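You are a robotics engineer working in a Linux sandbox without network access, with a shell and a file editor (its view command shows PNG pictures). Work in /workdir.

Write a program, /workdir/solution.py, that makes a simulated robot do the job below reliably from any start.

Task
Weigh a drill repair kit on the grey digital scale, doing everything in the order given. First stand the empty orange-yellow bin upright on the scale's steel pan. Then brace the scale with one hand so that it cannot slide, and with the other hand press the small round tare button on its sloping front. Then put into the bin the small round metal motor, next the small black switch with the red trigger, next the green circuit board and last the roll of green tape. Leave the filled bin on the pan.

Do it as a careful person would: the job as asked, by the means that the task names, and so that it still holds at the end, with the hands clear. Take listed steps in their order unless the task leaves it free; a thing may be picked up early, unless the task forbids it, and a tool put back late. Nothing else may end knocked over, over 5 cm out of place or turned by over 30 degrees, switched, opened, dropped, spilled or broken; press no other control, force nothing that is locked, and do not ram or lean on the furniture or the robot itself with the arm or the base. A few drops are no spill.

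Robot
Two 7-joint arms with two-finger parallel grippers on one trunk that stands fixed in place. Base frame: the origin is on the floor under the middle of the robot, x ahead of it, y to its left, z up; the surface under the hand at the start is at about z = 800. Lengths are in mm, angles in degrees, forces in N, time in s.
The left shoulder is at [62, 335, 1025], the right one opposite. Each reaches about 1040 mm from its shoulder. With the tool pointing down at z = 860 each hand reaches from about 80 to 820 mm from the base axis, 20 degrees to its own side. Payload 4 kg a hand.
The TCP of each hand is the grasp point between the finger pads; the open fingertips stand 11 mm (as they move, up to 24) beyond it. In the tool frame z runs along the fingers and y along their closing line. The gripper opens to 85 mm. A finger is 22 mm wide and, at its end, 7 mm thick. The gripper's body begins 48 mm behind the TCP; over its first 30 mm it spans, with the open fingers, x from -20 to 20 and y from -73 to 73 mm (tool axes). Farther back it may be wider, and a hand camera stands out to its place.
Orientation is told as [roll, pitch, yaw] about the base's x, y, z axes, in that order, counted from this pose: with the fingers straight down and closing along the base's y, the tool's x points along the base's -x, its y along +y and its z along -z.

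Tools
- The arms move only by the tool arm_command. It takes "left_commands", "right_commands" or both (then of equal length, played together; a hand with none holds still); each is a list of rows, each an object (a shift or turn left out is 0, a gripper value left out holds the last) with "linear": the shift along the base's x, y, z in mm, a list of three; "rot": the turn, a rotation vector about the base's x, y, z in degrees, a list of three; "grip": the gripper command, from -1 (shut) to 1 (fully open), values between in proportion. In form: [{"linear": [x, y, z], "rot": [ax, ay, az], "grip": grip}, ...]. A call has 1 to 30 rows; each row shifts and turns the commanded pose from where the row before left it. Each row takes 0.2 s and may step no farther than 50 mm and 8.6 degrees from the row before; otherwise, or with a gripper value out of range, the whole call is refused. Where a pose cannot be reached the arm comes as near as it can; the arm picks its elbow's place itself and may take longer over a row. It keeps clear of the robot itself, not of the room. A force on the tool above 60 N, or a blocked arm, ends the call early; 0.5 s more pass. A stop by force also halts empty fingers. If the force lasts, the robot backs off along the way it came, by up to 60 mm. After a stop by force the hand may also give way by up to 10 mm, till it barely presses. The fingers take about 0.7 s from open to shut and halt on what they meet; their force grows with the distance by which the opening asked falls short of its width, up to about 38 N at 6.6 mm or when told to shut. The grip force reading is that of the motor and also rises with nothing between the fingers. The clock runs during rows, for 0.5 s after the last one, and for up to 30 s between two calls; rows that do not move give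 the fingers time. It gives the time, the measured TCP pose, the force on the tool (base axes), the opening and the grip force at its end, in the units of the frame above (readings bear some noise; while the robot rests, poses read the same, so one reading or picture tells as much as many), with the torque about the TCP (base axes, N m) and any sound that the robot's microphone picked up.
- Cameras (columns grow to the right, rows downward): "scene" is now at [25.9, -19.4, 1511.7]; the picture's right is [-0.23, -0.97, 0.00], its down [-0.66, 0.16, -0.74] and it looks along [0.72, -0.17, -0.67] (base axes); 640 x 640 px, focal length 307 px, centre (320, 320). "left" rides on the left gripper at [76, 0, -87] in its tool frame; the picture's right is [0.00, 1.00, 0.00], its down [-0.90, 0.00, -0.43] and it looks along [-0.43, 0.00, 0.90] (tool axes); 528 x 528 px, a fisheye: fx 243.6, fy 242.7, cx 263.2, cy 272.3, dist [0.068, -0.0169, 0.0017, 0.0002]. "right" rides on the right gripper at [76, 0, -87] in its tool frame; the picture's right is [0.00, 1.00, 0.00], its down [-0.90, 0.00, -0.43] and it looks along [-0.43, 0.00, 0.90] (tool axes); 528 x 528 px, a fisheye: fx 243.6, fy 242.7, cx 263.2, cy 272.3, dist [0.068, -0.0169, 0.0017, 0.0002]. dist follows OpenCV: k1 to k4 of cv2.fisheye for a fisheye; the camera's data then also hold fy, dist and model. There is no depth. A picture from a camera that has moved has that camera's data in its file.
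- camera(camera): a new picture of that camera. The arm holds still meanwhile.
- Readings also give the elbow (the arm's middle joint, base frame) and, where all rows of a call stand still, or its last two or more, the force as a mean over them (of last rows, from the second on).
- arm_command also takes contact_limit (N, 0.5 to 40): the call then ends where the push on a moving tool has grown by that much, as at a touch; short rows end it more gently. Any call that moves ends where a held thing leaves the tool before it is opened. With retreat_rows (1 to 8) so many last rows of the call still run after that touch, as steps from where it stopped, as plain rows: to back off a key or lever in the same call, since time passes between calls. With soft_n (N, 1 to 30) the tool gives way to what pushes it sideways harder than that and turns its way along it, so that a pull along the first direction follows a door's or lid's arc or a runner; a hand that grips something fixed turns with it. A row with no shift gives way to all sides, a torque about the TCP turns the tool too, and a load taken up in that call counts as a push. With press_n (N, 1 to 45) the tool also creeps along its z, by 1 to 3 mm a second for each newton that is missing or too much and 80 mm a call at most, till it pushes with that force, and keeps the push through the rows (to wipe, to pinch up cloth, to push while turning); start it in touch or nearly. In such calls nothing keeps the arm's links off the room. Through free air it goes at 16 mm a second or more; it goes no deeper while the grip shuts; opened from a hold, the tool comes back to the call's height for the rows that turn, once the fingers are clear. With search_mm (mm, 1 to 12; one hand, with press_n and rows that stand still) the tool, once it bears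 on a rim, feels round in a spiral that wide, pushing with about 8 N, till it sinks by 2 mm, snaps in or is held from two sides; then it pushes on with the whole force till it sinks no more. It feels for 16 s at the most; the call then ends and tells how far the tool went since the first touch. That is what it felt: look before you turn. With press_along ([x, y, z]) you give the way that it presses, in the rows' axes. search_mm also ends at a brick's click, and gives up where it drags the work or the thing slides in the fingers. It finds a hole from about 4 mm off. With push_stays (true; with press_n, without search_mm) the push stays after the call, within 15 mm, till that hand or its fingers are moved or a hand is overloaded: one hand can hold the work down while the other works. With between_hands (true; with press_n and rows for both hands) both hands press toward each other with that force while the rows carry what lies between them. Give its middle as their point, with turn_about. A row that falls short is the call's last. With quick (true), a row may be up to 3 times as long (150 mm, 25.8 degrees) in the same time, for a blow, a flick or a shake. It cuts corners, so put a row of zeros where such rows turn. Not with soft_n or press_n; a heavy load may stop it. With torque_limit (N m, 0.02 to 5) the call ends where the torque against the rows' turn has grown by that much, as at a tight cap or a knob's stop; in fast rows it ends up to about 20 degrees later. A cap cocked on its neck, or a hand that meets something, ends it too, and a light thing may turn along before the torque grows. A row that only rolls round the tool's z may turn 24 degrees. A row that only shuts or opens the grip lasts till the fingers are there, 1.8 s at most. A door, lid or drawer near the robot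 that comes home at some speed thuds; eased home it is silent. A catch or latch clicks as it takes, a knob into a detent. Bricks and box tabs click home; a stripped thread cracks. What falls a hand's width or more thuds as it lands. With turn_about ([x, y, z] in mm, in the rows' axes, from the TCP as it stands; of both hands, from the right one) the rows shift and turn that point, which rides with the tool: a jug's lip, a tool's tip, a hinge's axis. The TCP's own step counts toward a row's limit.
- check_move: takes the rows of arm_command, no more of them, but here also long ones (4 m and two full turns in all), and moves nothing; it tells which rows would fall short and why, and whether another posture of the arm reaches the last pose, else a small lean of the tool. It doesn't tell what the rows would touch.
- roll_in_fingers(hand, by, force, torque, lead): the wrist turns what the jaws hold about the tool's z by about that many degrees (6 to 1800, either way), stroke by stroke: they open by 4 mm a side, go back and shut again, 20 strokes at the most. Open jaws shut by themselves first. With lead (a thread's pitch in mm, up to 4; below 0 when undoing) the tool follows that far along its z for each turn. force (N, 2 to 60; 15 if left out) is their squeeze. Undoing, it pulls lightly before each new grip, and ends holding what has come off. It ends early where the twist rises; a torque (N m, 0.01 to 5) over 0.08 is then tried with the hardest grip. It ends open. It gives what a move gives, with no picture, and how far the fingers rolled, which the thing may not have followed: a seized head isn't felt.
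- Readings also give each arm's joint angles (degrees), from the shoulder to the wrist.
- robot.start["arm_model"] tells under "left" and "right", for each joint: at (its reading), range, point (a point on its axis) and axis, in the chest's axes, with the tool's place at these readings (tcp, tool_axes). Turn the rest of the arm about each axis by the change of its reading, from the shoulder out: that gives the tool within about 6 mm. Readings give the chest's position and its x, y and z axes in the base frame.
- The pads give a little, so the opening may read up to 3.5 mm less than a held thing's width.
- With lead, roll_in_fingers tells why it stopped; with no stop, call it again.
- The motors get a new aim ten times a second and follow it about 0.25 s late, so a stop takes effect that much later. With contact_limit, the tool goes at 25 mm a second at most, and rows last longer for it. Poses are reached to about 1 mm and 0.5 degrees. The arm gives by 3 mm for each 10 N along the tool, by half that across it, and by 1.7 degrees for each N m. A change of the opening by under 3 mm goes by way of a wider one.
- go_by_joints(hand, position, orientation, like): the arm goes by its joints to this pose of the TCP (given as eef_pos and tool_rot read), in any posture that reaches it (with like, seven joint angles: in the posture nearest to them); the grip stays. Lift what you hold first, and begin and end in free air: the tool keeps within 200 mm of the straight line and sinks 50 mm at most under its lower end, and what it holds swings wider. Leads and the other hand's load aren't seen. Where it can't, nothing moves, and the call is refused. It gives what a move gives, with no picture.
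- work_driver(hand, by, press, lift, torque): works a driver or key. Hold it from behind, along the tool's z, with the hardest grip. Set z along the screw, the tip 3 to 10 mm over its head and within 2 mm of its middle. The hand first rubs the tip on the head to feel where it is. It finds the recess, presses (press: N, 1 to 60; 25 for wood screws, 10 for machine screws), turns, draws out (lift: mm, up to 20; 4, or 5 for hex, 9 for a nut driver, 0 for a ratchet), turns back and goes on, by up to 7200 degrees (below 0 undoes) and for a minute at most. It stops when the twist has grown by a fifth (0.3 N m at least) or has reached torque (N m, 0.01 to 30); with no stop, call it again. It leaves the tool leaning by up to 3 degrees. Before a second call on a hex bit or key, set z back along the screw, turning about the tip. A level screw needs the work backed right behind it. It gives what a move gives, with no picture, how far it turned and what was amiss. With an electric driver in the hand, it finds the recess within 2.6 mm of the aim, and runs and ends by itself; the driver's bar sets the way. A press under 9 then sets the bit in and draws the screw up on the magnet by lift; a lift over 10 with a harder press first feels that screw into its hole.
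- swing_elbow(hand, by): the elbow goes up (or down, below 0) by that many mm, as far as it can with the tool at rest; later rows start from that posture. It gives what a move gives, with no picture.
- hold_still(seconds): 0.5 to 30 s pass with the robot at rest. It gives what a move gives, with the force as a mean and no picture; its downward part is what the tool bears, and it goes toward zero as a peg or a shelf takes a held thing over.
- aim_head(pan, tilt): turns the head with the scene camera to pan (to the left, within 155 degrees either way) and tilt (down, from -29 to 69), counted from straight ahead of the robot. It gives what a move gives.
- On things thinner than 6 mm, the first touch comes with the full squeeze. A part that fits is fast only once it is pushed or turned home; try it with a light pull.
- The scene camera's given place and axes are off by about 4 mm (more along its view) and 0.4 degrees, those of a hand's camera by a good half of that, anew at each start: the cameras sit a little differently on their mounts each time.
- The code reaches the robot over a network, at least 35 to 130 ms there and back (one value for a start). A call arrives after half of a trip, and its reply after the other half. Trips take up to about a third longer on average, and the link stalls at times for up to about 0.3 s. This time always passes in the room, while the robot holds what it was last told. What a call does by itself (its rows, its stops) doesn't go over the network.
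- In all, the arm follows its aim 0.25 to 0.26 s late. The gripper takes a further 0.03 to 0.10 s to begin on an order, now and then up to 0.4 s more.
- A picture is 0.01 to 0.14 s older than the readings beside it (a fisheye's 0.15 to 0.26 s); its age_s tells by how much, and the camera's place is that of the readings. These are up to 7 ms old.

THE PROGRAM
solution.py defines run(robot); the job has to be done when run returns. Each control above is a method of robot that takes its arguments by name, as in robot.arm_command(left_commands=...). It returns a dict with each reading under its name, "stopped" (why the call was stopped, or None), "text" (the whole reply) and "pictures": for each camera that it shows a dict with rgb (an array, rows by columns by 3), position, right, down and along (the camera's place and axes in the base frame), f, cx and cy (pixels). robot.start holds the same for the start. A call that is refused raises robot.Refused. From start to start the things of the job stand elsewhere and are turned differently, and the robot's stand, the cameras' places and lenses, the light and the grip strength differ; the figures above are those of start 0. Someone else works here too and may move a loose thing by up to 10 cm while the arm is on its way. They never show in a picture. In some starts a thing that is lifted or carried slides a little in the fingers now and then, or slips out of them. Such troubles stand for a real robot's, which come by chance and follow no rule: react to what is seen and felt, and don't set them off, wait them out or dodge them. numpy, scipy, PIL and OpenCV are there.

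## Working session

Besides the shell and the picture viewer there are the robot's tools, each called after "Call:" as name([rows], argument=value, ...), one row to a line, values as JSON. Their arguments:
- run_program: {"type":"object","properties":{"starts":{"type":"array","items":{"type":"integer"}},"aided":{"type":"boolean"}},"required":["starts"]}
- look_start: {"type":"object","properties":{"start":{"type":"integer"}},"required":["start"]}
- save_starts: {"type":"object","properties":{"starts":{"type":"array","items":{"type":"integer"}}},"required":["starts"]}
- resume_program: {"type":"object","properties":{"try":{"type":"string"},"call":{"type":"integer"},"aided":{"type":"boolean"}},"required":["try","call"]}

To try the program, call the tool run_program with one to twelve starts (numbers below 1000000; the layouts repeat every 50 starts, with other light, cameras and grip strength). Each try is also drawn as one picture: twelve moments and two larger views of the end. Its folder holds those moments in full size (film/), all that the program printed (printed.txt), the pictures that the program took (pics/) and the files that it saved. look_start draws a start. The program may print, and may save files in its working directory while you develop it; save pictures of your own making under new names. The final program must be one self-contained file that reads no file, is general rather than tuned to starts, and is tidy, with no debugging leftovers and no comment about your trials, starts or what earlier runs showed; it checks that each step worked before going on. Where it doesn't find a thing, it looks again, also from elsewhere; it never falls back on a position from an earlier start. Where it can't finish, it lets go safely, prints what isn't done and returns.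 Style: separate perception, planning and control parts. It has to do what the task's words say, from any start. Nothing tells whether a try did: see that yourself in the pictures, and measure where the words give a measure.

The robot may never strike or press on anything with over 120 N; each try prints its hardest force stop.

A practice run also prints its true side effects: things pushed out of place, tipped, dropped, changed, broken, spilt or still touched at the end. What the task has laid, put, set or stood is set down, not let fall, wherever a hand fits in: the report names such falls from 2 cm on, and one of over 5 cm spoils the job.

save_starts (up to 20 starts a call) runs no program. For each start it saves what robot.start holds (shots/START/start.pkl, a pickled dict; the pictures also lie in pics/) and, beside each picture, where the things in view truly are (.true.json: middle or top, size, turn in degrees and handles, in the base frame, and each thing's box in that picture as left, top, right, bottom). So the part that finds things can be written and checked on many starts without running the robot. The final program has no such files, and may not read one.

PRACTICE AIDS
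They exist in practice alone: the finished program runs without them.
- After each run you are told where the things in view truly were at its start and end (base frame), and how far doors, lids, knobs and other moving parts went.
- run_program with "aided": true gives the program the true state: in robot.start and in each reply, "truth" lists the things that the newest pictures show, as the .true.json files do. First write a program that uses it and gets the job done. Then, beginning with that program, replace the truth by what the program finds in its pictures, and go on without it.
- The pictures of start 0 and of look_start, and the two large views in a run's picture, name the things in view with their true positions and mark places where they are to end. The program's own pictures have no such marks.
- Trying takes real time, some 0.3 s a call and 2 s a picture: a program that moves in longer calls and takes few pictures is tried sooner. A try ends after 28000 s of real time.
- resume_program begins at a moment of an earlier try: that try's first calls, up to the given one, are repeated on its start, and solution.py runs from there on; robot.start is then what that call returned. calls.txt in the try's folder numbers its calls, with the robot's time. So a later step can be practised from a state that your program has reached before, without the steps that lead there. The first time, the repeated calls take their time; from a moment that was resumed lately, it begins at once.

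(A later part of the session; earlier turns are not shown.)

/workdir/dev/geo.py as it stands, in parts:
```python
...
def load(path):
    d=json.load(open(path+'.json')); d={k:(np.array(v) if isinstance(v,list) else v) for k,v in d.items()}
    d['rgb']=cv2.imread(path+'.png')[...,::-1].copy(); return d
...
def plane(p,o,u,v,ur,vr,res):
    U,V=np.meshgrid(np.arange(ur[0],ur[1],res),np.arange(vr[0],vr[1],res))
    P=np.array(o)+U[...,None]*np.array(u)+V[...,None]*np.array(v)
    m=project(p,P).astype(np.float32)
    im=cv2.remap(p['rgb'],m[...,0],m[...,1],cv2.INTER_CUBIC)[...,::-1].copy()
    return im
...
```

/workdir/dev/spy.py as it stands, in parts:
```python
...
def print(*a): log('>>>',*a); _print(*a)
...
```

```bash
cd /workdir && cat > dev/ev.py <<'EOF'
import sys,re,pickle,glob,numpy as np
SH={'drill motor':'motor','trigger switch':'switch','controller board':'board','insulating tape':'tape','parts bin':'bin','counting scale pan':'pan'}
from scipy.spatial.transform import Rotation as Rot
for d in sys.argv[1:]:
    M=pickle.load(open(d+'/meta.pkl','rb')); last={}; rel={}; out=[]
    for m in M:
        r=m['reading']
        for t in m['truth'] or []:
            k=SH.get(t['name'])
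            if not k: continue
            p=np.array(t.get('centre') or t.get('top'))
            held=[h for h in('left','right') if r[h+'_grip_force']>8 and r[h+'_opening']>1 and np.linalg.norm(p-r[h+'_eef_pos'])<(130 if k=='bin' else 45) and (r[h+'_opening']<10)==(k=='bin')]
            if held and k!='pan':
                h=held[0]; R=Rot.from_euler('xyz',r[h+'_tool_rot'],degrees=True).as_matrix(); q=(p-r[h+'_eef_pos'])@R
                if k in rel and (np.linalg.norm(q-rel[k])>3.5 or t['tilt']>4): out.append(f"{m['n']}:{k} slid {np.round(q-rel[k])} t{t['tilt']}")
                rel.setdefault(k,q); last.pop(k,None)
            else:
                rel.pop(k,None)
                if k in last and (np.linalg.norm(p-last[k][0])>4): out.append(f"{m['n']}:{m['tag'][-22:]} {k} moved {np.round(p-last[k][0])} t{t.get('tilt')}")
                last[k]=(p,)
    print(d,*out,sep='\n   ')
EOF
python3 dev/ev.py runs/008_start*; grep -h -E "heard|sound|short" runs/008_start*/log.txt | cut -c1-300 | head -20
```

```text
runs/008_start10
   22:bin slid [ 2.  0. -5.] t0
   23:bin slid [ 2. -1. -5.] t0
   64:motor slid [ 2.  1. -3.] t0
   65:motor slid [ 1.  1. -4.] t0
   82:into_bin/carry_and_set bin moved [ 18. -79.   0.] t0
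   82:into_bin/carry_and_set motor moved [  7. -83.   0.] t0
   82:switch slid [  7.  -1. -10.] t18
   83:switch slid [  7.  -1. -10.] t18
runs/008_start11
runs/008_start12
runs/008_start13
runs/008_start14
runs/008_start15
runs/008_start16
runs/008_start4
runs/008_start5
   22:bin slid [ 0.  1. -4.] t0
   23:bin slid [ 0.  1. -4.] t0
runs/008_start6
runs/008_start7
runs/008_start9
41 tare/feel_toward R t 72.1 [616.4, -140.4, 885.5] [0, 28, 170] F [-0.3, -0.2, 1.1] op 0.0 q [31, 34, 6, 99, 30, 28, -61] stopped in row 11 (right hand): the force on the tool changed by as much as was asked; the heard: click
42 tare/feel_toward R t 80.0 [673.9, 18.7, 884.7] [0, 35, -180] F [-3.3, -1.2, 0.9] op 0.1 q [42, 46, 6, 79, 34, 31, -64] stopped in row 10 (right hand): the force on the tool changed by as much as was asked; the heard: click
40 tare/feel_toward R t 70.3 [573.8, 41.5, 885.5] [0, 28, -170] F [-1.1, -0.9, 1.0] op 0.1 q [40, 39, -5, 90, 36, 32, -60] stopped in row 11 (right hand): the force on the tool changed by as much as was asked; the heard: click
41 tare/feel_toward R t 76.0 [617.1, -3.3, 885.2] [0, 35, 177] F [-0.5, 0.2, 2.8] op 0.0 q [40, 40, -2, 91, 51, 32, -84] stopped in row 10 (right hand): the force on the tool changed by as much as was asked; the heard: click
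40 tare/feel_toward R t 83.5 [750.3, 345.8, 885.4] [0, 56, -143] F [0.1, -0.6, 2.5] op 0.2 q [49, 75, 11, 28, 6, 22, -19] stopped in row 11 (right hand): the force on the tool changed by as much as was asked; the heard: click
40 tare/feel_toward R t 74.1 [712.1, 58.1, 884.7] [0, 28, -168] F [-0.4, 0.4, 2.7] op 0.0 q [34, 53, -3, 60, 19, 42, -34] stopped in row 11 (right hand): the force on the tool changed by as much as was asked; the heard: click
40 tare/feel_toward R t 68.2 [613.8, 6.4, 885.5] [0, 28, -175] F [-1.1, -0.5, 1.8] op 0.0 q [36, 40, -4, 87, 33, 34, -58] stopped in row 10 (right hand): the force on the tool changed by as much as was asked; the heard: click
41 tare/feel_toward R t 82.4 [723.2, 65.1, 884.9] [0, 35, -180] F [-1.8, 0.4, 2.2] op 0.2 q [38, 54, -1, 60, 34, 42, -60] stopped in row 10 (right hand): the force on the tool changed by as much as was asked; the heard: click
41 tare/feel_toward R t 71.6 [572.7, 256.7, 884.6] [0, 28, -170] F [-1.8, -0.4, 0.8] op 0.1 q [56, 61, -3, 43, 26, 59, -57] stopped in row 10 (right hand): the force on the tool changed by as much as was asked; the heard: click
40 tare/feel_toward R t 70.4 [564.0, 228.4, 885.1] [0, 28, -175] F [-1.0, -0.1, 2.4] op 0.1 q [55, 57, -5, 50, 31, 58, -65] stopped in row 10 (right hand): the force on the tool changed by as much as was asked; the heard: click
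41 tare/feel_toward R t 75.0 [522.9, 13.4, 884.4] [0, 28, -170] F [-1.5, -1.1, 1.5] op 0.0 q [38, 33, -10, 101, 46, 30, -73] stopped in row 10 (right hand): the force on the tool changed by as much as was asked; the heard: click
92 put_into_bin/pick/travel/go/follow L t 175.4 [363.6, -281.8, 915.2] [0, 10, 178] F [0.3, 0.3, 0.1] op 64.0 q [59, 58, -30, 41, 35, 82, -77]  left hand out of reach, approached as far as the arm can: row 22 (row 22: the arm would meet the other arm; short by 21.0 mm and 0.0 degrees)
93 put_into_bin/pick/travel/go/follow L t 176.2 [363.7, -281.8, 915.4] [0, 10, 178] F [0.4, 0.2, 0.7] op 64.0 q [59, 58, -30, 41, 35, 82, -77]  left hand out of reach, approached as far as the arm can: row 1 (row 1: the arm would meet the other arm; short by 10.0 mm and 0.0 degrees)
95 put_into_bin/pick/follow L t 177.2 [363.7, -281.8, 915.4] [0, 10, 178] F [0.5, 0.2, -0.5] op 64.0 q [59, 58, -30, 41, 35, 82, -77]  left hand out of reach, approached as far as the arm can: row 1 (row 1: the arm would meet the other arm; short by 18.0 mm and 0.0 degrees)
97 put_into_bin/pick/reach_down/follow L t 178.2 [363.7, -281.8, 915.4] [0, 10, 178] F [0.4, 0.1, -0.3] op 64.0 q [59, 58, -30, 41, 35, 82, -77]  left hand out of reach, approached as far as the arm can: row 1 (row 1: the arm would meet the other arm; short by 20.0 mm and 0.0 degrees)
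42 tare/feel_toward R t 76.8 [569.9, -25.3, 885.4] [0, 28, -177] F [-1.4, -1.0, 1.9] op 0.0 q [36, 35, -5, 98, 40, 30, -68] stopped in row 10 (right hand): the force on the tool changed by as much as was asked; the heard: click
```

```bash
cd /workdir && sed -n '76,132p' runs/008_start10/log.txt | cut -c1-200; grep -n -E "PIC (left|right|scene) +[a-z]|search" runs/008_start5/log.txt | cut -c1-170; python3 - <<'EOF'
import pickle
M=pickle.load(open('/workdir/runs/008_start10/meta.pkl','rb'))
print(M[0]['reading'].keys())
EOF
```

```text
72 put_into_bin/pick PIC right 
73 put_into_bin/pick/follow R t 132.5 [533.9, 19.1, 857.1] [0, 27, -74] F [0.2, -0.5, 0.0] op 65.9 q [10, 49, -23, 79, -12, 51, 88] 
74 put_into_bin/pick PIC right 
75 put_into_bin/pick/reach_down/follow R t 133.6 [536.6, 19.4, 857.7] [0, 27, -74] F [0.5, -0.8, -0.3] op 65.9 q [10, 49, -23, 79, -12, 51, 88] 
76 put_into_bin/pick/reach_down/feel_toward R t 136.0 [537.6, 18.7, 829.8] [0, 27, -74] F [0.3, 0.1, 0.7] op 65.9 q [10, 51, -23, 80, -12, 48, 90] 
77 put_into_bin/pick PIC right 
78 put_into_bin/pick/set_opening R t 137.8 [537.7, 18.7, 830.0] [0, 27, -74] F [0.3, 0.6, 0.3] op 42.0 q [10, 51, -23, 80, -12, 48, 90] 
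79 put_into_bin/carry_and_set/shift R t 139.0 [538.4, 19.5, 854.8] [0, 27, -74] F [-0.2, 0.6, -0.2] op 42.0 q [10, 49, -24, 79, -12, 51, 88] 
80 put_into_bin/carry_and_set PIC right  switch:[536, 29, 834] y106.0 t0
81 put_into_bin/carry_and_set/go/follow R t 143.7 [800.0, -118.9, 1011.5] [0, 27, 175] F [0.5, 0.8, -0.5] op 42.0 q [27, 51, 22, 41, -8, 64, -20] 
82 put_into_bin/carry_and_set PIC right  bin:[806, -202, 930] y74.0 t0 motor:[830, -262, 936] y-4.0 t0 switch:[808, -119, 979] y-4.0 t18
83 put_into_bin/carry_and_set PIC scene 
84 put_into_bin/carry_and_set/feel_toward R t 145.4 [800.2, -118.8, 1004.9] [0, 28, 175] F [-0.1, 0.4, -0.4] op 42.0 q [28, 51, 22, 43, -8, 62, -20] stopped in row 5 (right hand): the force on the too
set down switch off by [-0.10375428 -0.36039545 67.87658494]
85 put_into_bin/carry_and_set/let_go/set_opening R t 146.4 [800.3, -118.7, 1004.9] [0, 27, 175] F [0.2, -0.3, -0.9] op 50.8 q [27, 51, 22, 42, -8, 64, -20] 
86 put_into_bin/carry_and_set/let_go/rise/shift R t 148.1 [800.5, -118.6, 1080.4] [0, 27, 175] F [-0.6, -0.6, 0.3] op 50.8 q [24, 53, 22, 24, -8, 80, -20] 
87 put_into_bin/carry_and_set PIC right  switch:[815, -145, 929] y30.0 t90
>>> TILTED {'name': 'trigger switch', 'centre': [815.0, -145.0, 929.0], 'size': [34.0, 42.0, 18.0], 'yaw': 30.0, 'tilt': 90, 'foot_top_z': [908.0, 950.0]}
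88 put_into_bin/pick/travel/set_opening R t 151.2 [800.4, -118.4, 1080.1] [0, 27, 175] F [0.0, -0.5, 0.6] op 64.9 q [24, 53, 22, 24, -8, 79, -20] 
89 put_into_bin/pick/travel/go/follow R t 155.1 [348.9, 105.3, 906.5] [0, 27, -76] F [0.1, 0.6, 0.8] op 64.9 q [23, 33, -30, 102, -13, 34, 68] 
90 put_into_bin/pick PIC right 
91 put_into_bin/pick/follow R t 156.4 [349.8, 107.0, 861.1] [0, 27, -76] F [0.7, 0.5, 0.4] op 64.9 q [23, 38, -29, 104, -12, 27, 69] 
92 put_into_bin/pick PIC right 
93 put_into_bin/pick/reach_down/follow R t 157.5 [349.7, 107.8, 861.2] [0, 27, -76] F [0.5, 0.6, 0.0] op 64.9 q [23, 38, -29, 104, -12, 28, 69] 
94 put_into_bin/pick/reach_down/feel_toward R t 159.9 [349.5, 107.3, 830.8] [0, 27, -76] F [0.5, -0.2, -0.5] op 64.9 q [23, 42, -29, 105, -11, 23, 70] 
95 put_into_bin/pick PIC right 
96 put_into_bin/pick/set_opening R t 161.7 [349.4, 108.0, 831.4] [0, 27, -76] F [-0.9, 0.1, 1.4] op 40.0 q [24, 41, -29, 105, -11, 24, 70] 
97 put_into_bin/carry_and_set/shift R t 162.8 [351.1, 108.1, 856.0] [0, 27, -76] F [-0.2, 0.2, -0.5] op 40.0 q [24, 39, -29, 104, -11, 28, 68] 
98 put_into_bin/carry_and_set PIC right  board:[354, 97, 834] y-76.0 t0
99 put_into_bin/carry_and_set/go/follow R t 167.8 [795.0, -74.0, 1012.8] [0, 27, -140] F [0.4, 0.1, -0.5] op 40.0 q [15, 53, 0, 36, -13, 67, 28] 
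100 put_into_bin/carry_and_set PIC right  board:[787, -81, 990] y-140.0 t1
101 put_into_bin/carry_and_set PIC scene 
102 put_into_bin/carry_and_set/feel_toward R t 170.5 [796.8, -74.5, 986.2] [0, 27, -140] F [1.4, -0.6, 0.8] op 40.0 q [14, 53, 0, 40, -13, 63, 29] stopped in row 10 (right hand): the force on the tool
set down board off by [-2.29816392e-02 -1.36422858e+00  4.70523605e+01]
103 put_into_bin/carry_and_set/let_go/set_opening R t 171.5 [796.8, -74.5, 986.1] [0, 27, -140] F [0.5, 0.7, -0.6] op 49.5 q [14, 53, 0, 40, -13, 63, 29] 
104 put_into_bin/carry_and_set/let_go/rise/shift R t 172.9 [794.2, -74.7, 1060.4] [0, 27, -140] F [-0.5, 0.2, -0.8] op 49.5 q [15, 54, 0, 24, -12, 77, 26] 
105 put_into_bin/carry_and_set PIC right  motor:[830, -263, 936] y-4.0 t0 board:[807, -72, 941] y-143.0 t71
>>> TILTED {'name': 'controller board', 'centre': [807.0, -72.0, 941.0], 'size': [70.0, 46.0, 18.0], 'yaw': -143.0, 'tilt': 71, 'foot_top_z': [905.0, 977.0]}
106 put_into_bin/pick/travel/set_opening R t 175.1 [794.2, -74.6, 1060.9] [0, 27, -140] F [-0.1, -0.5, 0.2] op 85.3 q [15, 54, 0, 24, -12, 77, 26] 
107 put_into_bin/pick/travel/go/follow R t 178.1 [451.9, 107.0, 900.9] [0, 20, -74] F [0.5, -1.1, -0.1] op 85.3 q [28, 41, -19, 81, -7, 51, 68] 
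108 put_into_bin/pick PIC right 
109 put_into_bin/pick/follow R t 179.4 [446.3, 109.3, 855.3] [0, 20, -74] F [0.3, 0.3, 0.1] op 85.3 q [28, 44, -20, 84, -7, 45, 69] 
110 put_into_bin/pick PIC right 
111 put_into_bin/pick/reach_down/follow R t 180.5 [448.8, 107.2, 854.8] [0, 20, -74] F [-0.3, -0.3, -0.2] op 85.3 q [27, 45, -20, 84, -6, 45, 70] 
112 put_into_bin/pick/reach_down/feel_toward R t 182.8 [447.1, 107.7, 824.6] [0, 20, -74] F [-0.4, 0.3, 0.4] op 85.3 q [27, 47, -20, 85, -6, 41, 70] 
113 put_into_bin/pick PIC right 
114 put_into_bin/pick/set_opening R t 184.6 [447.0, 107.6, 824.8] [0, 20, -74] F [0.2, -0.2, -0.1] op 62.0 q [27, 47, -20, 85, -6, 41, 70] 
115 put_into_bin/carry_and_set/shift R t 185.8 [448.0, 107.3, 849.6] [0, 20, -74] F [0.5, 0.1, -0.5] op 62.0 q [27, 45, -20, 84, -6, 44, 70] 
116 put_into_bin/carry_and_set PIC right  tape:[447, 111, 834] y-43.0 t0
117 put_into_bin/carry_and_set/go/follow R t 190.7 [751.9, -155.4, 1007.6] [0, 20, 175] F [0.0, -0.3, 0.1] op 62.0 q [26, 46, 22, 48, -10, 68, -15] 
118 put_into_bin/carry_and_set PIC right  tape:[756, -156, 992] y-154.0 t1
119 put_into_bin/carry_and_set PIC scene 
120 put_into_bin/carry_and_set/feel_toward R t 193.7 [751.9, -154.7, 980.1] [0, 20, 175] F [-0.2, 0.3, 1.2] op 62.0 q [26, 47, 22, 52, -10, 64, -15] stopped in row 10 (right hand): the force on the to
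set down tape off by [-0.11903823  0.19451171 47.1019037 ]
121 put_into_bin/carry_and_set/let_go/set_opening R t 194.7 [752.0, -155.6, 980.1] [0, 20, 175] F [-0.7, 0.8, 0.3] op 71.8 q [26, 47, 22, 52, -10, 64, -15] 
122 put_into_bin/carry_and_set/let_go/rise/shift R t 196.0 [753.4, -154.3, 1054.3] [0, 20, 176] F [-0.2, -0.1, -0.7] op 71.8 q [24, 47, 22, 39, -10, 78, -16] 
123 put_into_bin/carry_and_set PIC right  bin:[805, -202, 930] y74.0 t0 switch:[816, -145, 929] y30.0 t90 tape:[786, -189, 917] y-22.0 t180
3:3 survey/search/views/aim_head R t 14.0 [330.2, -370.3, 1199.9] [0, 15, -165] F [0.7, -0.5, -0.4] op 85.5 q [-16, -14, 1, 92, -8, 90, 32] 
4:4 survey/search/views PIC scene  bin:[373, -169, 825] y68.0 t0 pan:[750, 317, 905] y-90.0 tNone button:[586, 257, 864] yNone tNone now-0.0 motor:[511, 423, 828] y102.0 
19:19 stand_bin_on_pan/carry_and_set PIC left  bin:[373, -169, 849] y68.0 t0
22:22 stand_bin_on_pan/carry_and_set PIC left  bin:[751, 318, 1003] y-100.0 t0
28:27 stand_bin_on_pan/carry_and_set PIC left  bin:[750, 317, 930] y-100.0 t0
46:43 tare PIC scene  button:[588, 257, 863] yNone tNone now2.0
48:45 tare PIC scene  button:[587, 257, 864] yNone tNone now-0.0
65:62 put_into_bin/carry_and_set PIC left  motor:[511, 423, 852] y102.0 t0
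67:64 put_into_bin/carry_and_set PIC left  motor:[777, 263, 1012] y109.0 t0
73:69 put_into_bin/carry_and_set PIC left  bin:[751, 317, 930] y-100.0 t0 motor:[777, 265, 936] y110.0 t0
84:80 put_into_bin/carry_and_set PIC left  switch:[308, 188, 834] y7.0 t0
86:82 put_into_bin/carry_and_set PIC left  switch:[738, 322, 992] y125.0 t0
92:87 put_into_bin/carry_and_set PIC left  switch:[739, 322, 917] y125.0 t0
103:98 put_into_bin/carry_and_set PIC left  board:[475, 235, 833] y-72.0 t0
105:100 put_into_bin/carry_and_set PIC left  board:[717, 266, 992] y-9.0 t0
106:101 put_into_bin/carry_and_set PIC scene  board:[717, 266, 992] y-10.0 t0
111:105 put_into_bin/carry_and_set PIC left  board:[715, 268, 917] y-10.0 t0
122:116 put_into_bin/carry_and_set PIC left  tape:[393, 440, 809] y154.0 t0
126:120 put_into_bin/carry_and_set/search/views/park/go/follow L t 193.7 [329.2, 370.9, 1199.2] [0, 15, 165] F [0.0, 1.1, 0.0] op 72.3 q [76, -34, 39, 94, 27, 98, -17] 
127:121 put_into_bin/carry_and_set/search/views/park/go/raise_elbow L t 196.5 [328.9, 369.9, 1199.2] [0, 15, 165] F [-0.5, 0.1, 0.6] op 72.3 q [16, -17, 21, 93, 1, 89, 20
128:122 put_into_bin/carry_and_set/search/views/aim_head R t 197.6 [330.0, -370.6, 1200.8] [0, 15, -165] F [-0.9, 0.0, -0.2] op 0.1 q [-13, -15, 3, 92, -7, 90, 31] 
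129:123 put_into_bin/carry_and_set/search/views PIC scene 
140:134 put_into_bin/carry_and_set PIC left  tape:[392, 441, 834] y154.0 t0
142:136 put_into_bin/carry_and_set PIC left  tape:[782, 363, 993] y110.0 t0
148:141 put_into_bin/carry_and_set PIC left  tape:[781, 367, 917] y110.0 t0
dict_keys(['stopped', 'clock', 'left_eef_pos', 'left_tool_rot', 'left_ft_force', 'left_torque', 'left_opening', 'left_grip_force', 'left_joint angles', 'left_elbow', 'right_eef_pos', 'right_tool_rot', 'right_ft_force', 'right_torque', 'right_opening', 'right_grip_force', 'right_joint angles', 'right_elbow', 'chest position', 'chest axes', 'head pan, tilt'])
```

```bash
cd /workdir && cat > dev/mont.py <<'EOF'
import sys,cv2,numpy as np,glob,pickle
def mont(ims,cols,size,labels=None):
    ims=[cv2.resize(i,(size,size),interpolation=cv2.INTER_AREA) for i in ims]
    if labels:
        for i,l in zip(ims,labels): cv2.putText(i,l,(3,13),0,0.45,(0,0,0),3); cv2.putText(i,l,(3,13),0,0.45,(0,255,255),1)
    while len(ims)%cols: ims.append(np.zeros_like(ims[0]))
    return np.vstack([np.hstack(ims[i:i+cols]) for i in range(0,len(ims),cols)])
if __name__=='__main__':
    d=sys.argv[1]; cols=int(sys.argv[2]); size=int(sys.argv[3])
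    fs=[glob.glob(f'{d}/pics/{int(n):03d}_*.png')[0] for n in sys.argv[4:]]
    cv2.imwrite('/workdir/dev/m0.png',mont([cv2.imread(f) for f in fs],cols,size,[f.split('/')[-1][:-4] for f in fs]))
EOF
ls runs/008_start10/pics | grep png | tr '\n' ' '; python3 dev/mont.py runs/008_start10 4 400 5 6 8 12 17 20 22 27 33 54 59 64 69 80 82 87
```

```text
000_left.png 000_right.png 000_scene.png 006_scene.png 007_left.png 008_right.png 010_right.png 016_right.png 018_right.png 021_right.png 025_right.png 028_right.png 029_scene.png 034_right.png 037_scene.png 042_right.png 044_left.png 049_right.png 050_scene.png 053_scene.png 055_scene.png 057_scene.png 062_scene.png 066_right.png 069_right.png 072_right.png 076_right.png 079_right.png 080_scene.png 085_right.png 089_right.png 091_right.png 094_right.png 098_right.png 100_right.png 101_scene.png 105_right.png 109_right.png 111_right.png 114_right.png 117_right.png 120_right.png 121_scene.png 125_right.png 129_right.png 131_right.png 134_right.png 137_right.png 140_right.png 141_scene.png 145_right.png 148_scene.png Traceback (most recent call last):
  File "/workdir/dev/mont.py", line 10, in <module>
    fs=[glob.glob(f'{d}/pics/{int(n):03d}_*.png')[0] for n in sys.argv[4:]]
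        ~~~~~~~~~~~~~~~~~~~~~~~~~~~~~~~~~~~~~~~~~^^^
IndexError: list index out of range
```

```bash
cd /workdir && cat > dev/data.py <<'EOF'
import pickle,glob,json,numpy as np,cv2,os
def items(d):
    M=pickle.load(open(d+'/meta.pkl','rb')); F=sorted(f[:-4] for f in glob.glob(d+'/pics/*.png') if not os.path.basename(f).startswith('000'))
    assert len(M)==len(F),(d,len(M),len(F))
    for m,f in zip(M,F): assert f.endswith(m['camera']); m['file']=f; m['dir']=d
    return M
def load(path):
    d=json.load(open(path+'.json')); d['rgb']=cv2.imread(path+'.png')[...,::-1].copy(); return d
EOF
cat > dev/mont.py <<'EOF'
import sys,cv2,numpy as np,glob,pickle
sys.path.insert(0,'/workdir/dev')
import data
def mont(ims,cols,size,labels=None):
    ims=[cv2.resize(i,(size,size),interpolation=cv2.INTER_AREA if i.shape[0]>size else cv2.INTER_CUBIC) for i in ims]
    if labels:
        for i,l in zip(ims,labels): cv2.putText(i,l,(3,13),0,0.42,(0,0,0),3); cv2.putText(i,l,(3,13),0,0.42,(0,255,255),1)
    while len(ims)%cols: ims.append(np.zeros_like(ims[0]))
    return np.vstack([np.hstack(ims[i:i+cols]) for i in range(0,len(ims),cols)])
if __name__=='__main__':
    d=sys.argv[1]; cols=int(sys.argv[2]); size=int(sys.argv[3]); M={m['n']:m for m in data.items(d)}
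    ms=[M[int(n)] for n in sys.argv[4:]]
    cv2.imwrite('/workdir/dev/m0.png',mont([cv2.imread(m['file']+'.png') for m in ms],cols,size,[f"{m['n']} {m['tag'][-24:]}" for m in ms]))
EOF
grep PIC runs/008_start10/log.txt | cut -d' ' -f1,4 | tr '\n' ','; python3 dev/mont.py runs/008_start10 4 400 4 5 6 8 13 22 27 33 54 59 64 69 80 82 83 87
```

```text
4 scene,5 left,6 right,8 right,12 right,14 right,17 right,20 right,22 right,23 scene,27 right,29 scene,33 right,35 left,39 right,40 scene,43 scene,45 scene,47 scene,51 scene,54 right,56 right,59 right,62 right,64 right,65 scene,69 right,72 right,74 right,77 right,80 right,82 right,83 scene,87 right,90 right,92 right,95 right,98 right,100 right,101 scene,105 right,108 right,110 right,113 right,116 right,118 right,119 scene,123 right,126 scene,Traceback (most recent call last):
  File "/workdir/dev/mont.py", line 12, in <module>
    ms=[M[int(n)] for n in sys.argv[4:]]
        ~^^^^^^^^
KeyError: 13
```

```bash
cd /workdir && python3 dev/mont.py runs/008_start10 4 420 4 5 6 8 12 22 27 33 54 59 64 69 80 82 83 87
```

```text
(no output)
```

View /workdir/dev/m0.png

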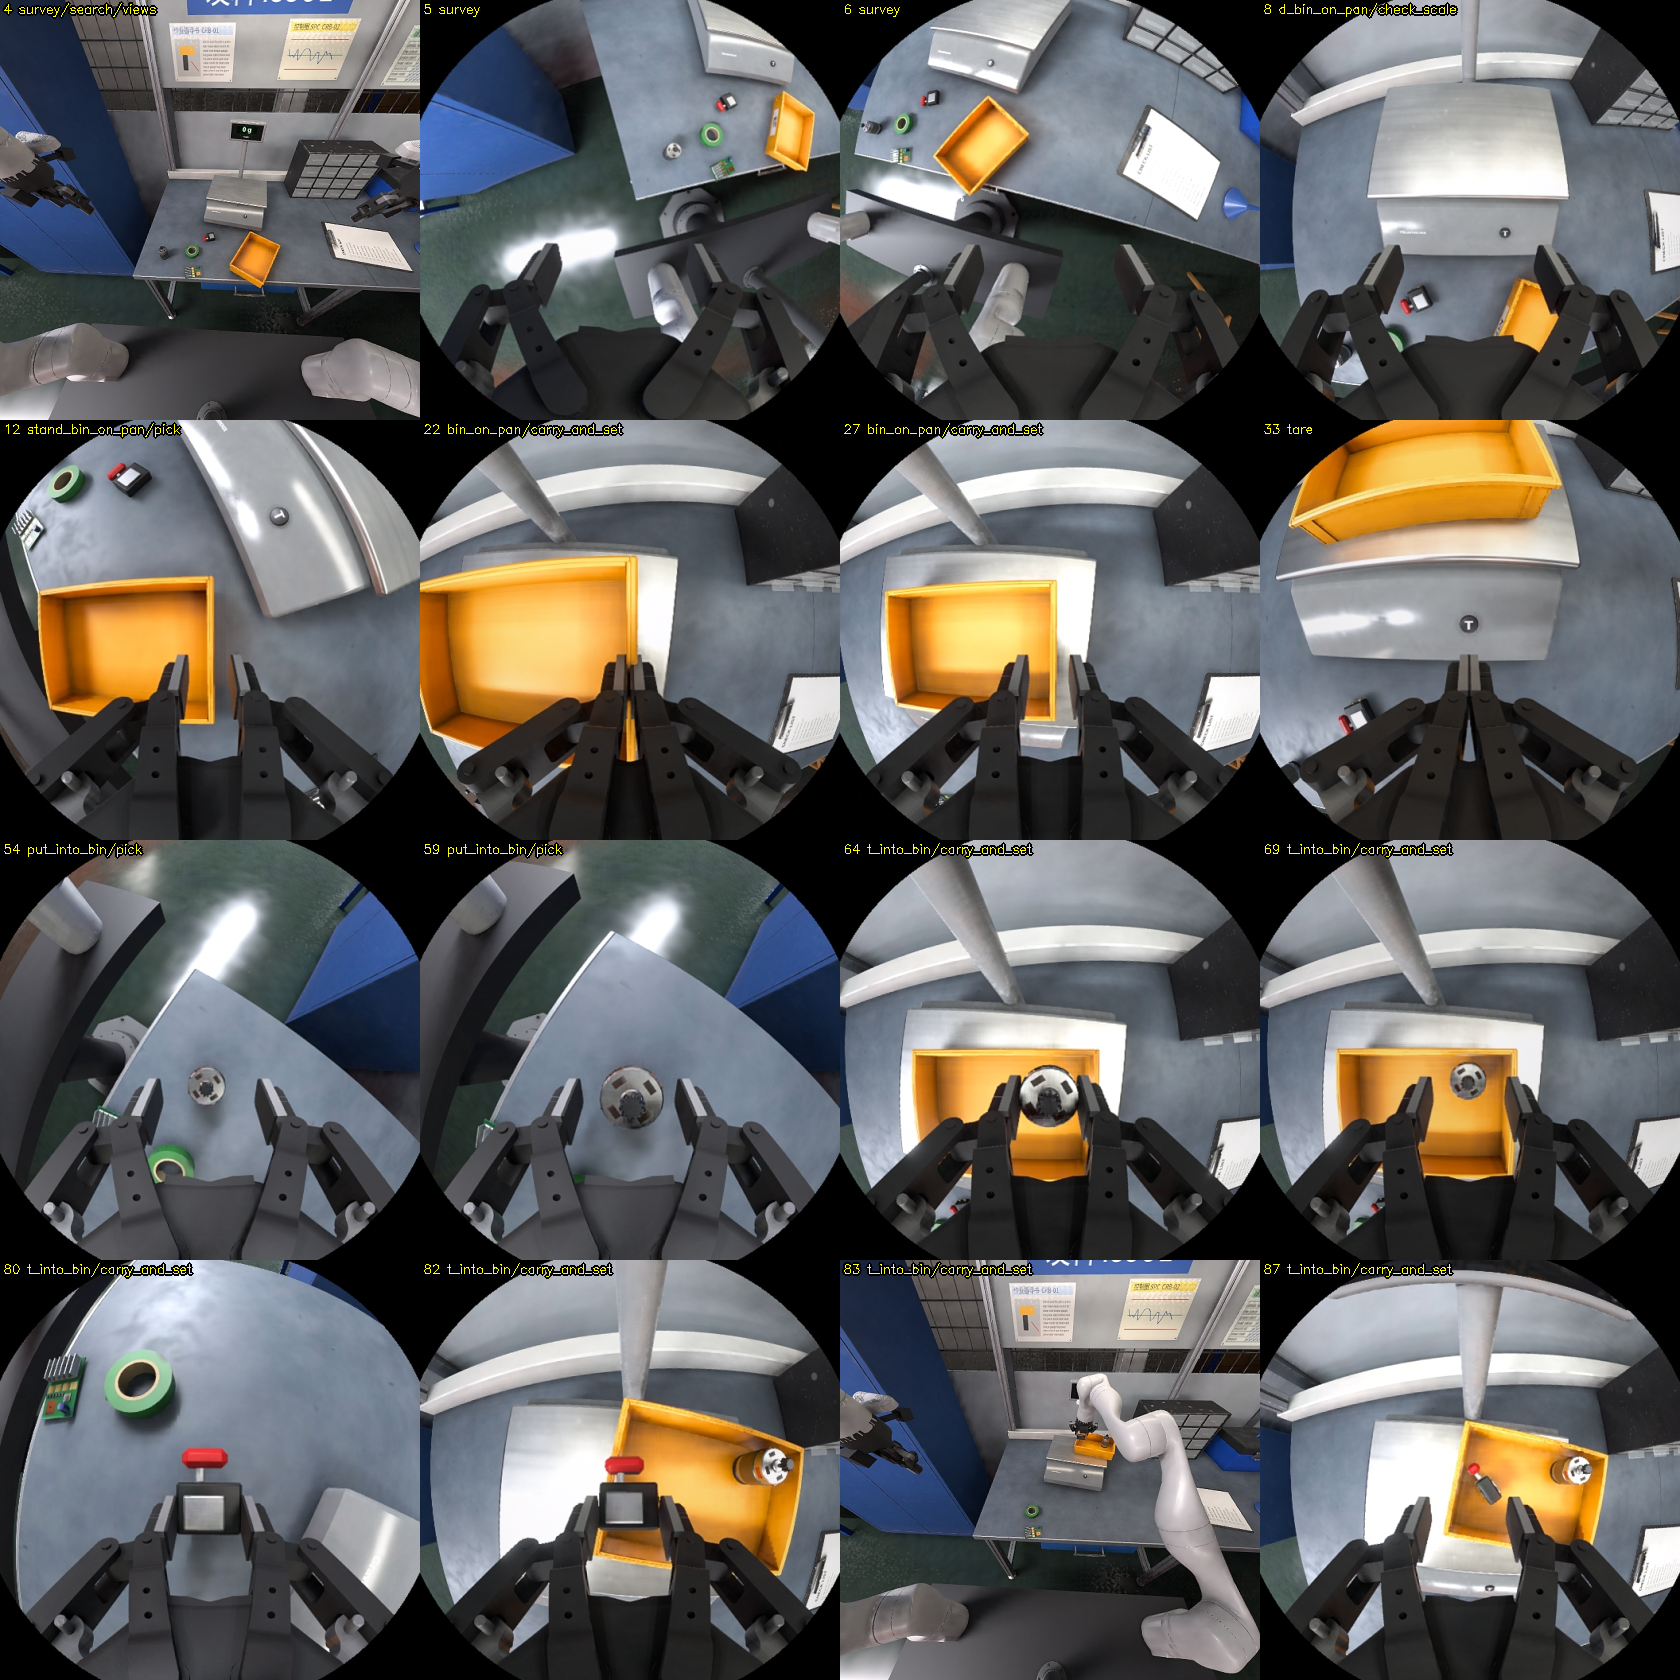

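```bash
cd /workdir && cat > dev/crops.py <<'EOF'
import sys,glob; sys.path.insert(0,'/workdir/dev')
import data,geo,cv2,numpy as np
from mont import mont
N={'motor':'drill motor','switch':'trigger switch','board':'controller board','tape':'insulating tape'}
def crop(m,name,half=60,px=120):
    t=[t for t in m['truth'] if t['name']==N[name]]
    if not t: return np.zeros((px,px,3),np.uint8)
    p=geo.load(m['file']); c=np.array(t[0]['centre']); w=c-p['position']; w/=np.linalg.norm(w)
    u=np.cross(w,[0,0,1]) if abs(w[2])<0.98 else p['right']; u=u-w*(u@w); u/=np.linalg.norm(u); v=np.cross(w,u)
    return geo.plane(p,c,u,v,(-half,half),(-half,half),2*half/px)
ims=[]
for d in sorted(glob.glob('runs/00[78]_start*'))[:14]:
    M=data.items(d); row=[]
    for n in N: row.append(crop(M[0],n))
    for n in N:
        c=[m for m in M[1:3] if any(t['name']==N[n] for t in m['truth'])]
        c=sorted(c,key=lambda m:np.linalg.norm(np.array([t for t in m['truth'] if t['name']==N[n]][0]['centre'])-m['reading'][m['camera']+'_eef_pos']))
        row.append(crop(c[0] if c else M[1],n))
    P=[m for m in M if m['tag']=='put_into_bin/pick']
    for n in N:
        c=[m for m in P if any(t['name']==N[n] and np.linalg.norm(np.array(t['centre'][:2])-m['reading'][m['camera']+'_eef_pos'][:2])<25 for t in m['truth'])]
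        row.append(crop(c[0],n))
    last=[m for m in M if m['camera']!='scene'][-1]
    for n in ['motor','board']: row.append(crop(last,n))
    ims+=row
cv2.imwrite('dev/m0.png',mont(ims,14,120))
EOF
python3 dev/crops.py
```

```text
Traceback (most recent call last):
  File "/workdir/dev/crops.py", line 22, in <module>
    row.append(crop(c[0],n))
                    ~^^^
IndexError: list index out of range
```

View /workdir/dev/m0.png

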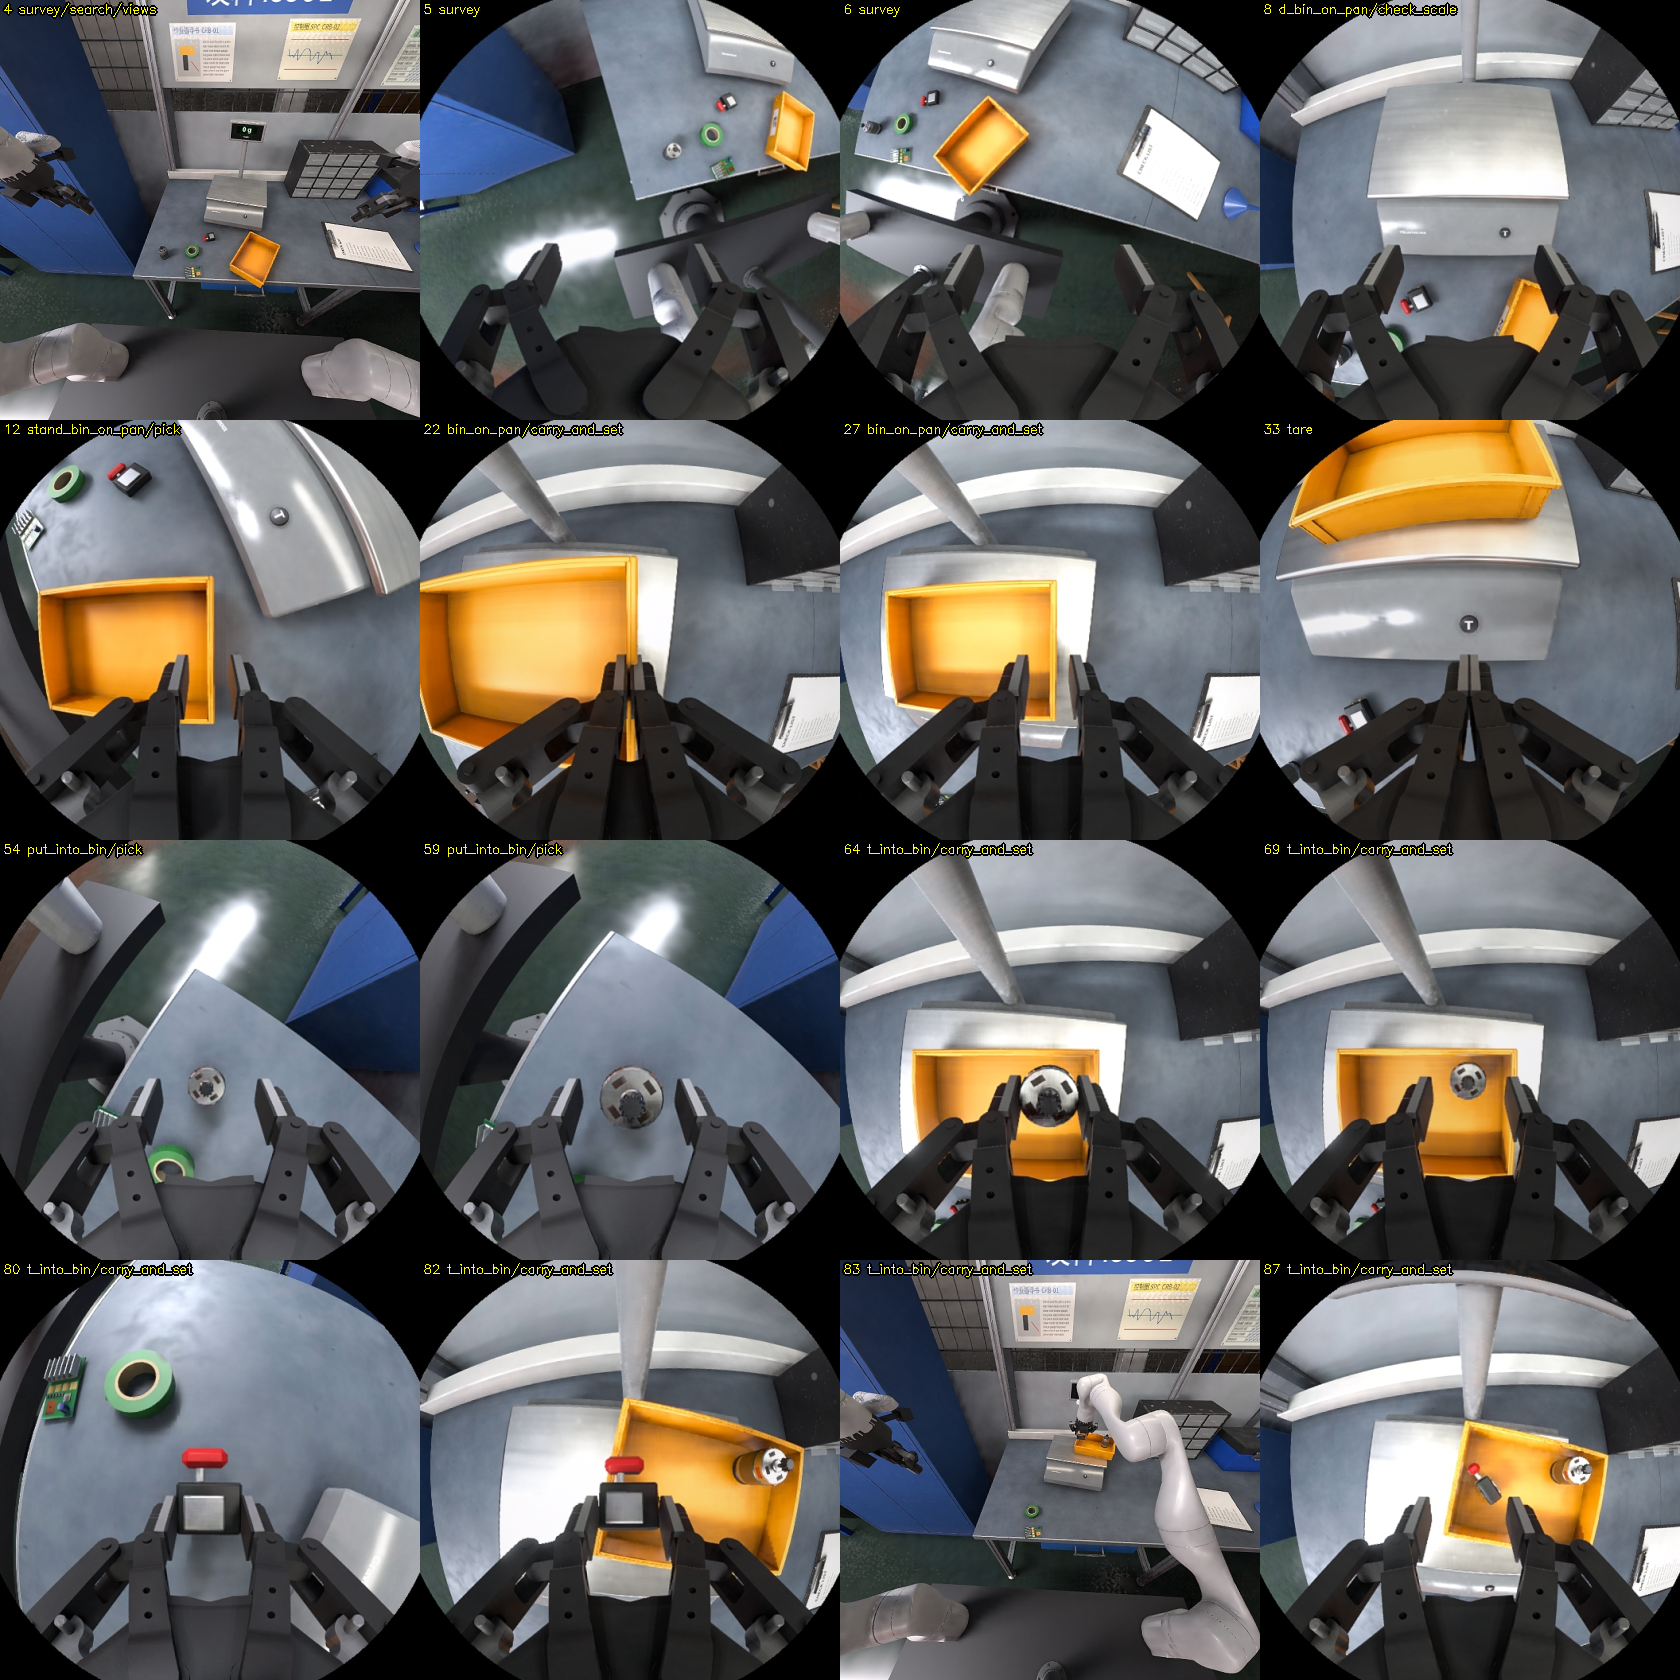

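```bash
cd /workdir && sed -i 's/row.append(crop(c\[0\],n))/row.append(crop(c[0] if c else P[0],n))/' dev/crops.py && python3 dev/crops.py && echo ok
```

```text
ok
```

View /workdir/dev/m0.png

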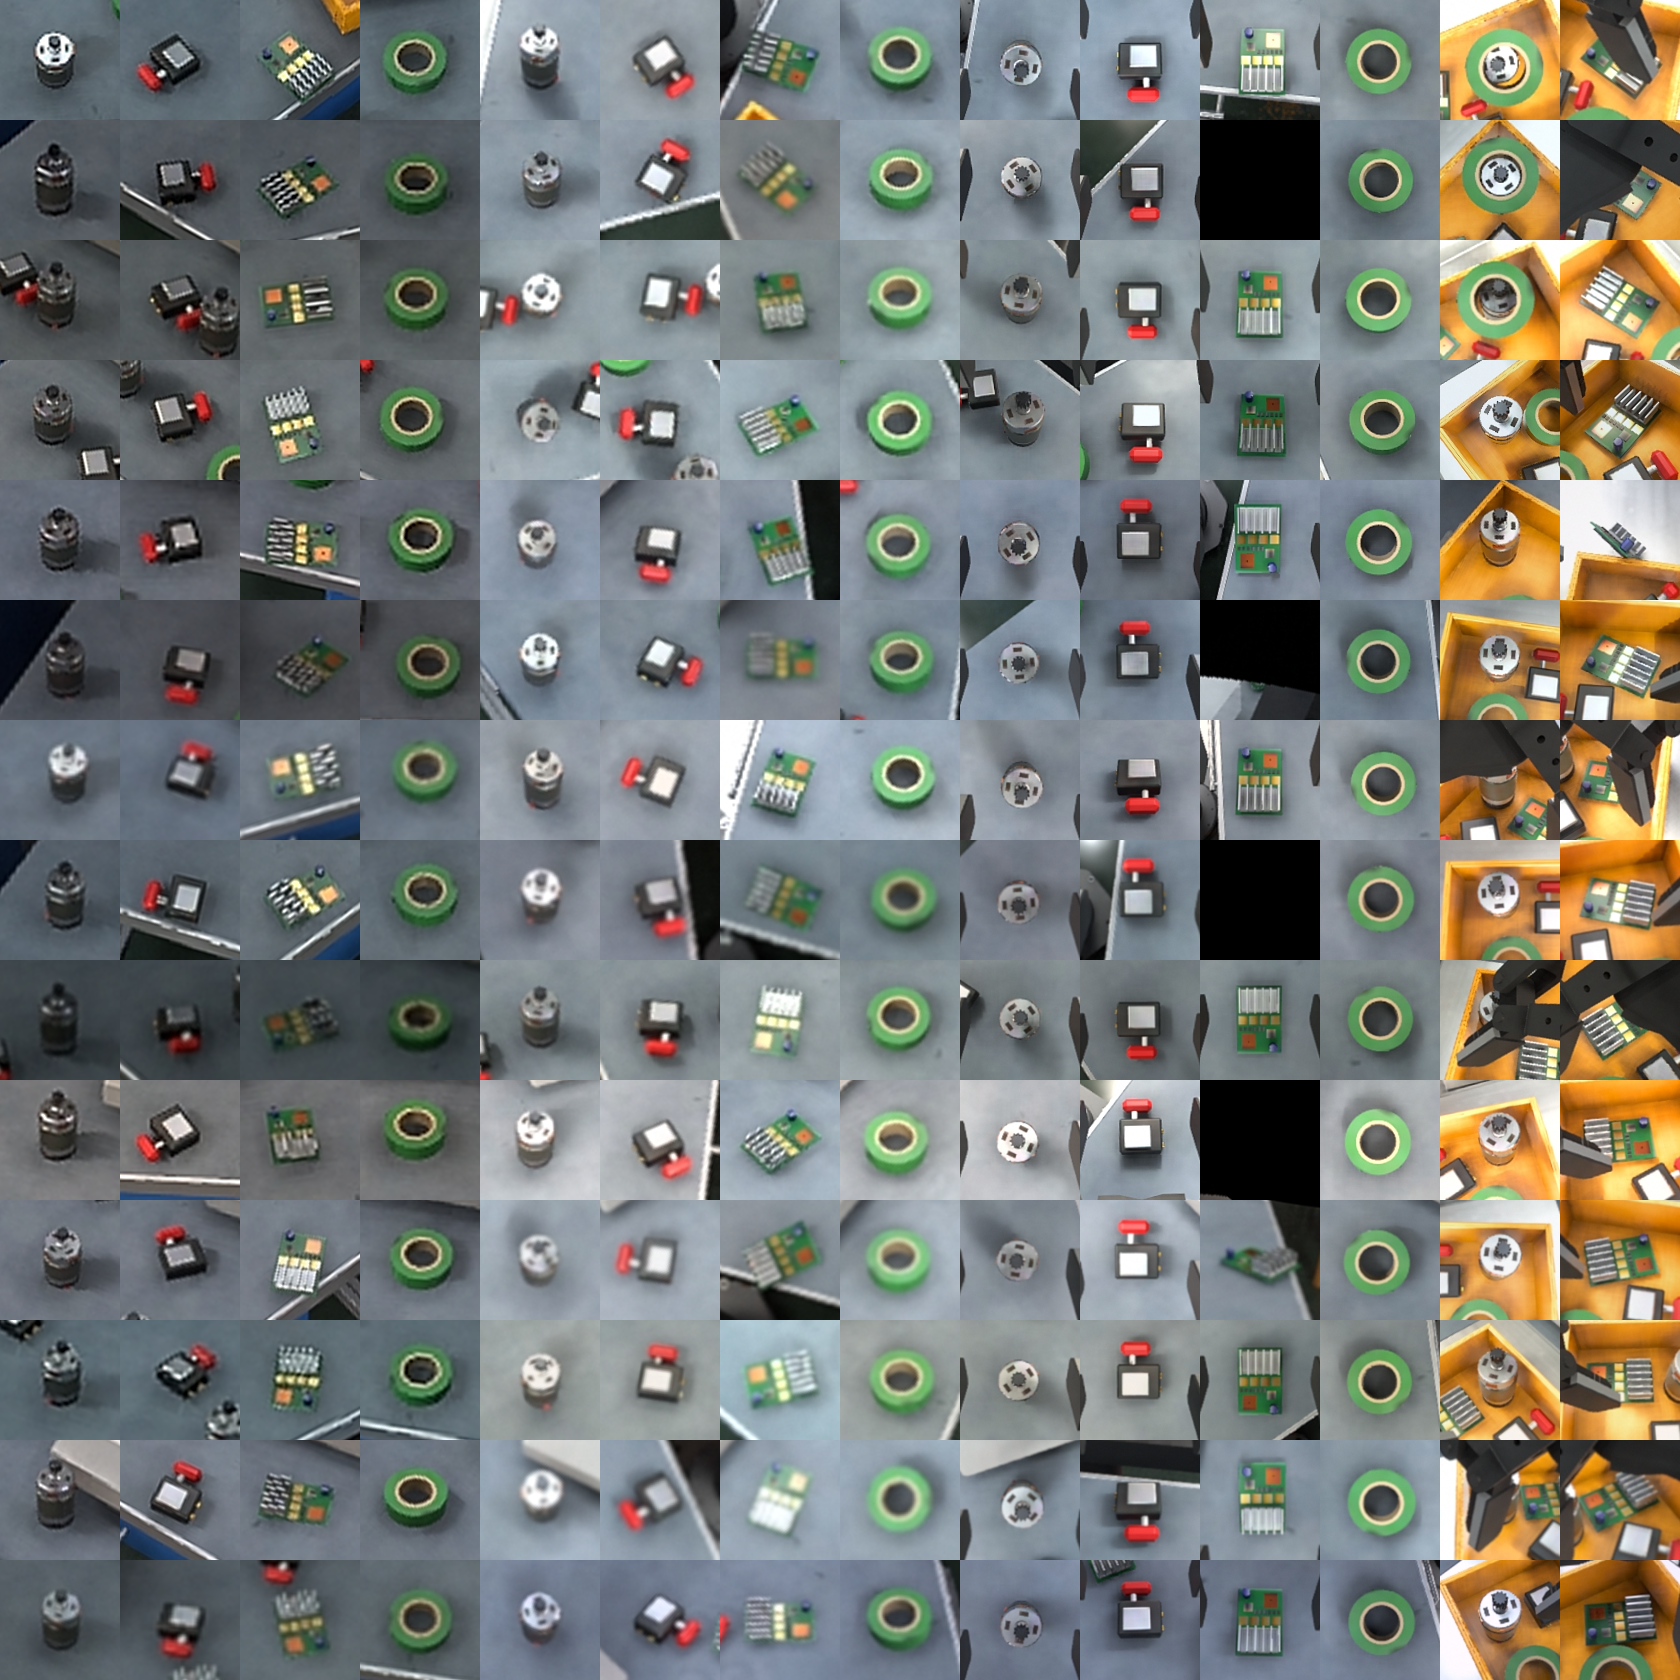

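```bash
cd /workdir && cat > dev/crops2.py <<'EOF'
import sys,glob; sys.path.insert(0,'/workdir/dev')
import data,geo,cv2,numpy as np
from mont import mont
ims=[]
for d in sorted(glob.glob('runs/00[78]_start*'))[0:16:3]:
    M=data.items(d)
    for m in [M[0],[m for m in M if m['tag']=='stand_bin_on_pan/check_scale'][0],[m for m in M if m['tag']=='tare/check_scale'][0],[m for m in M if m['tag']=='tare'][0]]:
        t=[t for t in m['truth'] if t['name']=='counting scale pan'] or [t for t in M[0]['truth'] if t['name']=='counting scale pan']
        t=t[0]; a=np.radians(t['yaw']+90); f=np.array([np.cos(a),np.sin(a),0]); l=np.array([-np.sin(a),np.cos(a),0])
        ims.append(geo.plane(geo.load(m['file']),t['top'],-l,-f,(-240,240),(-200,280),1.5))
cv2.imwrite('dev/m0.png',mont([ims[i*4+j] for j in range(4) for i in range(5)],5,320))
EOF
python3 dev/crops2.py && echo ok
```

```text
ok
```

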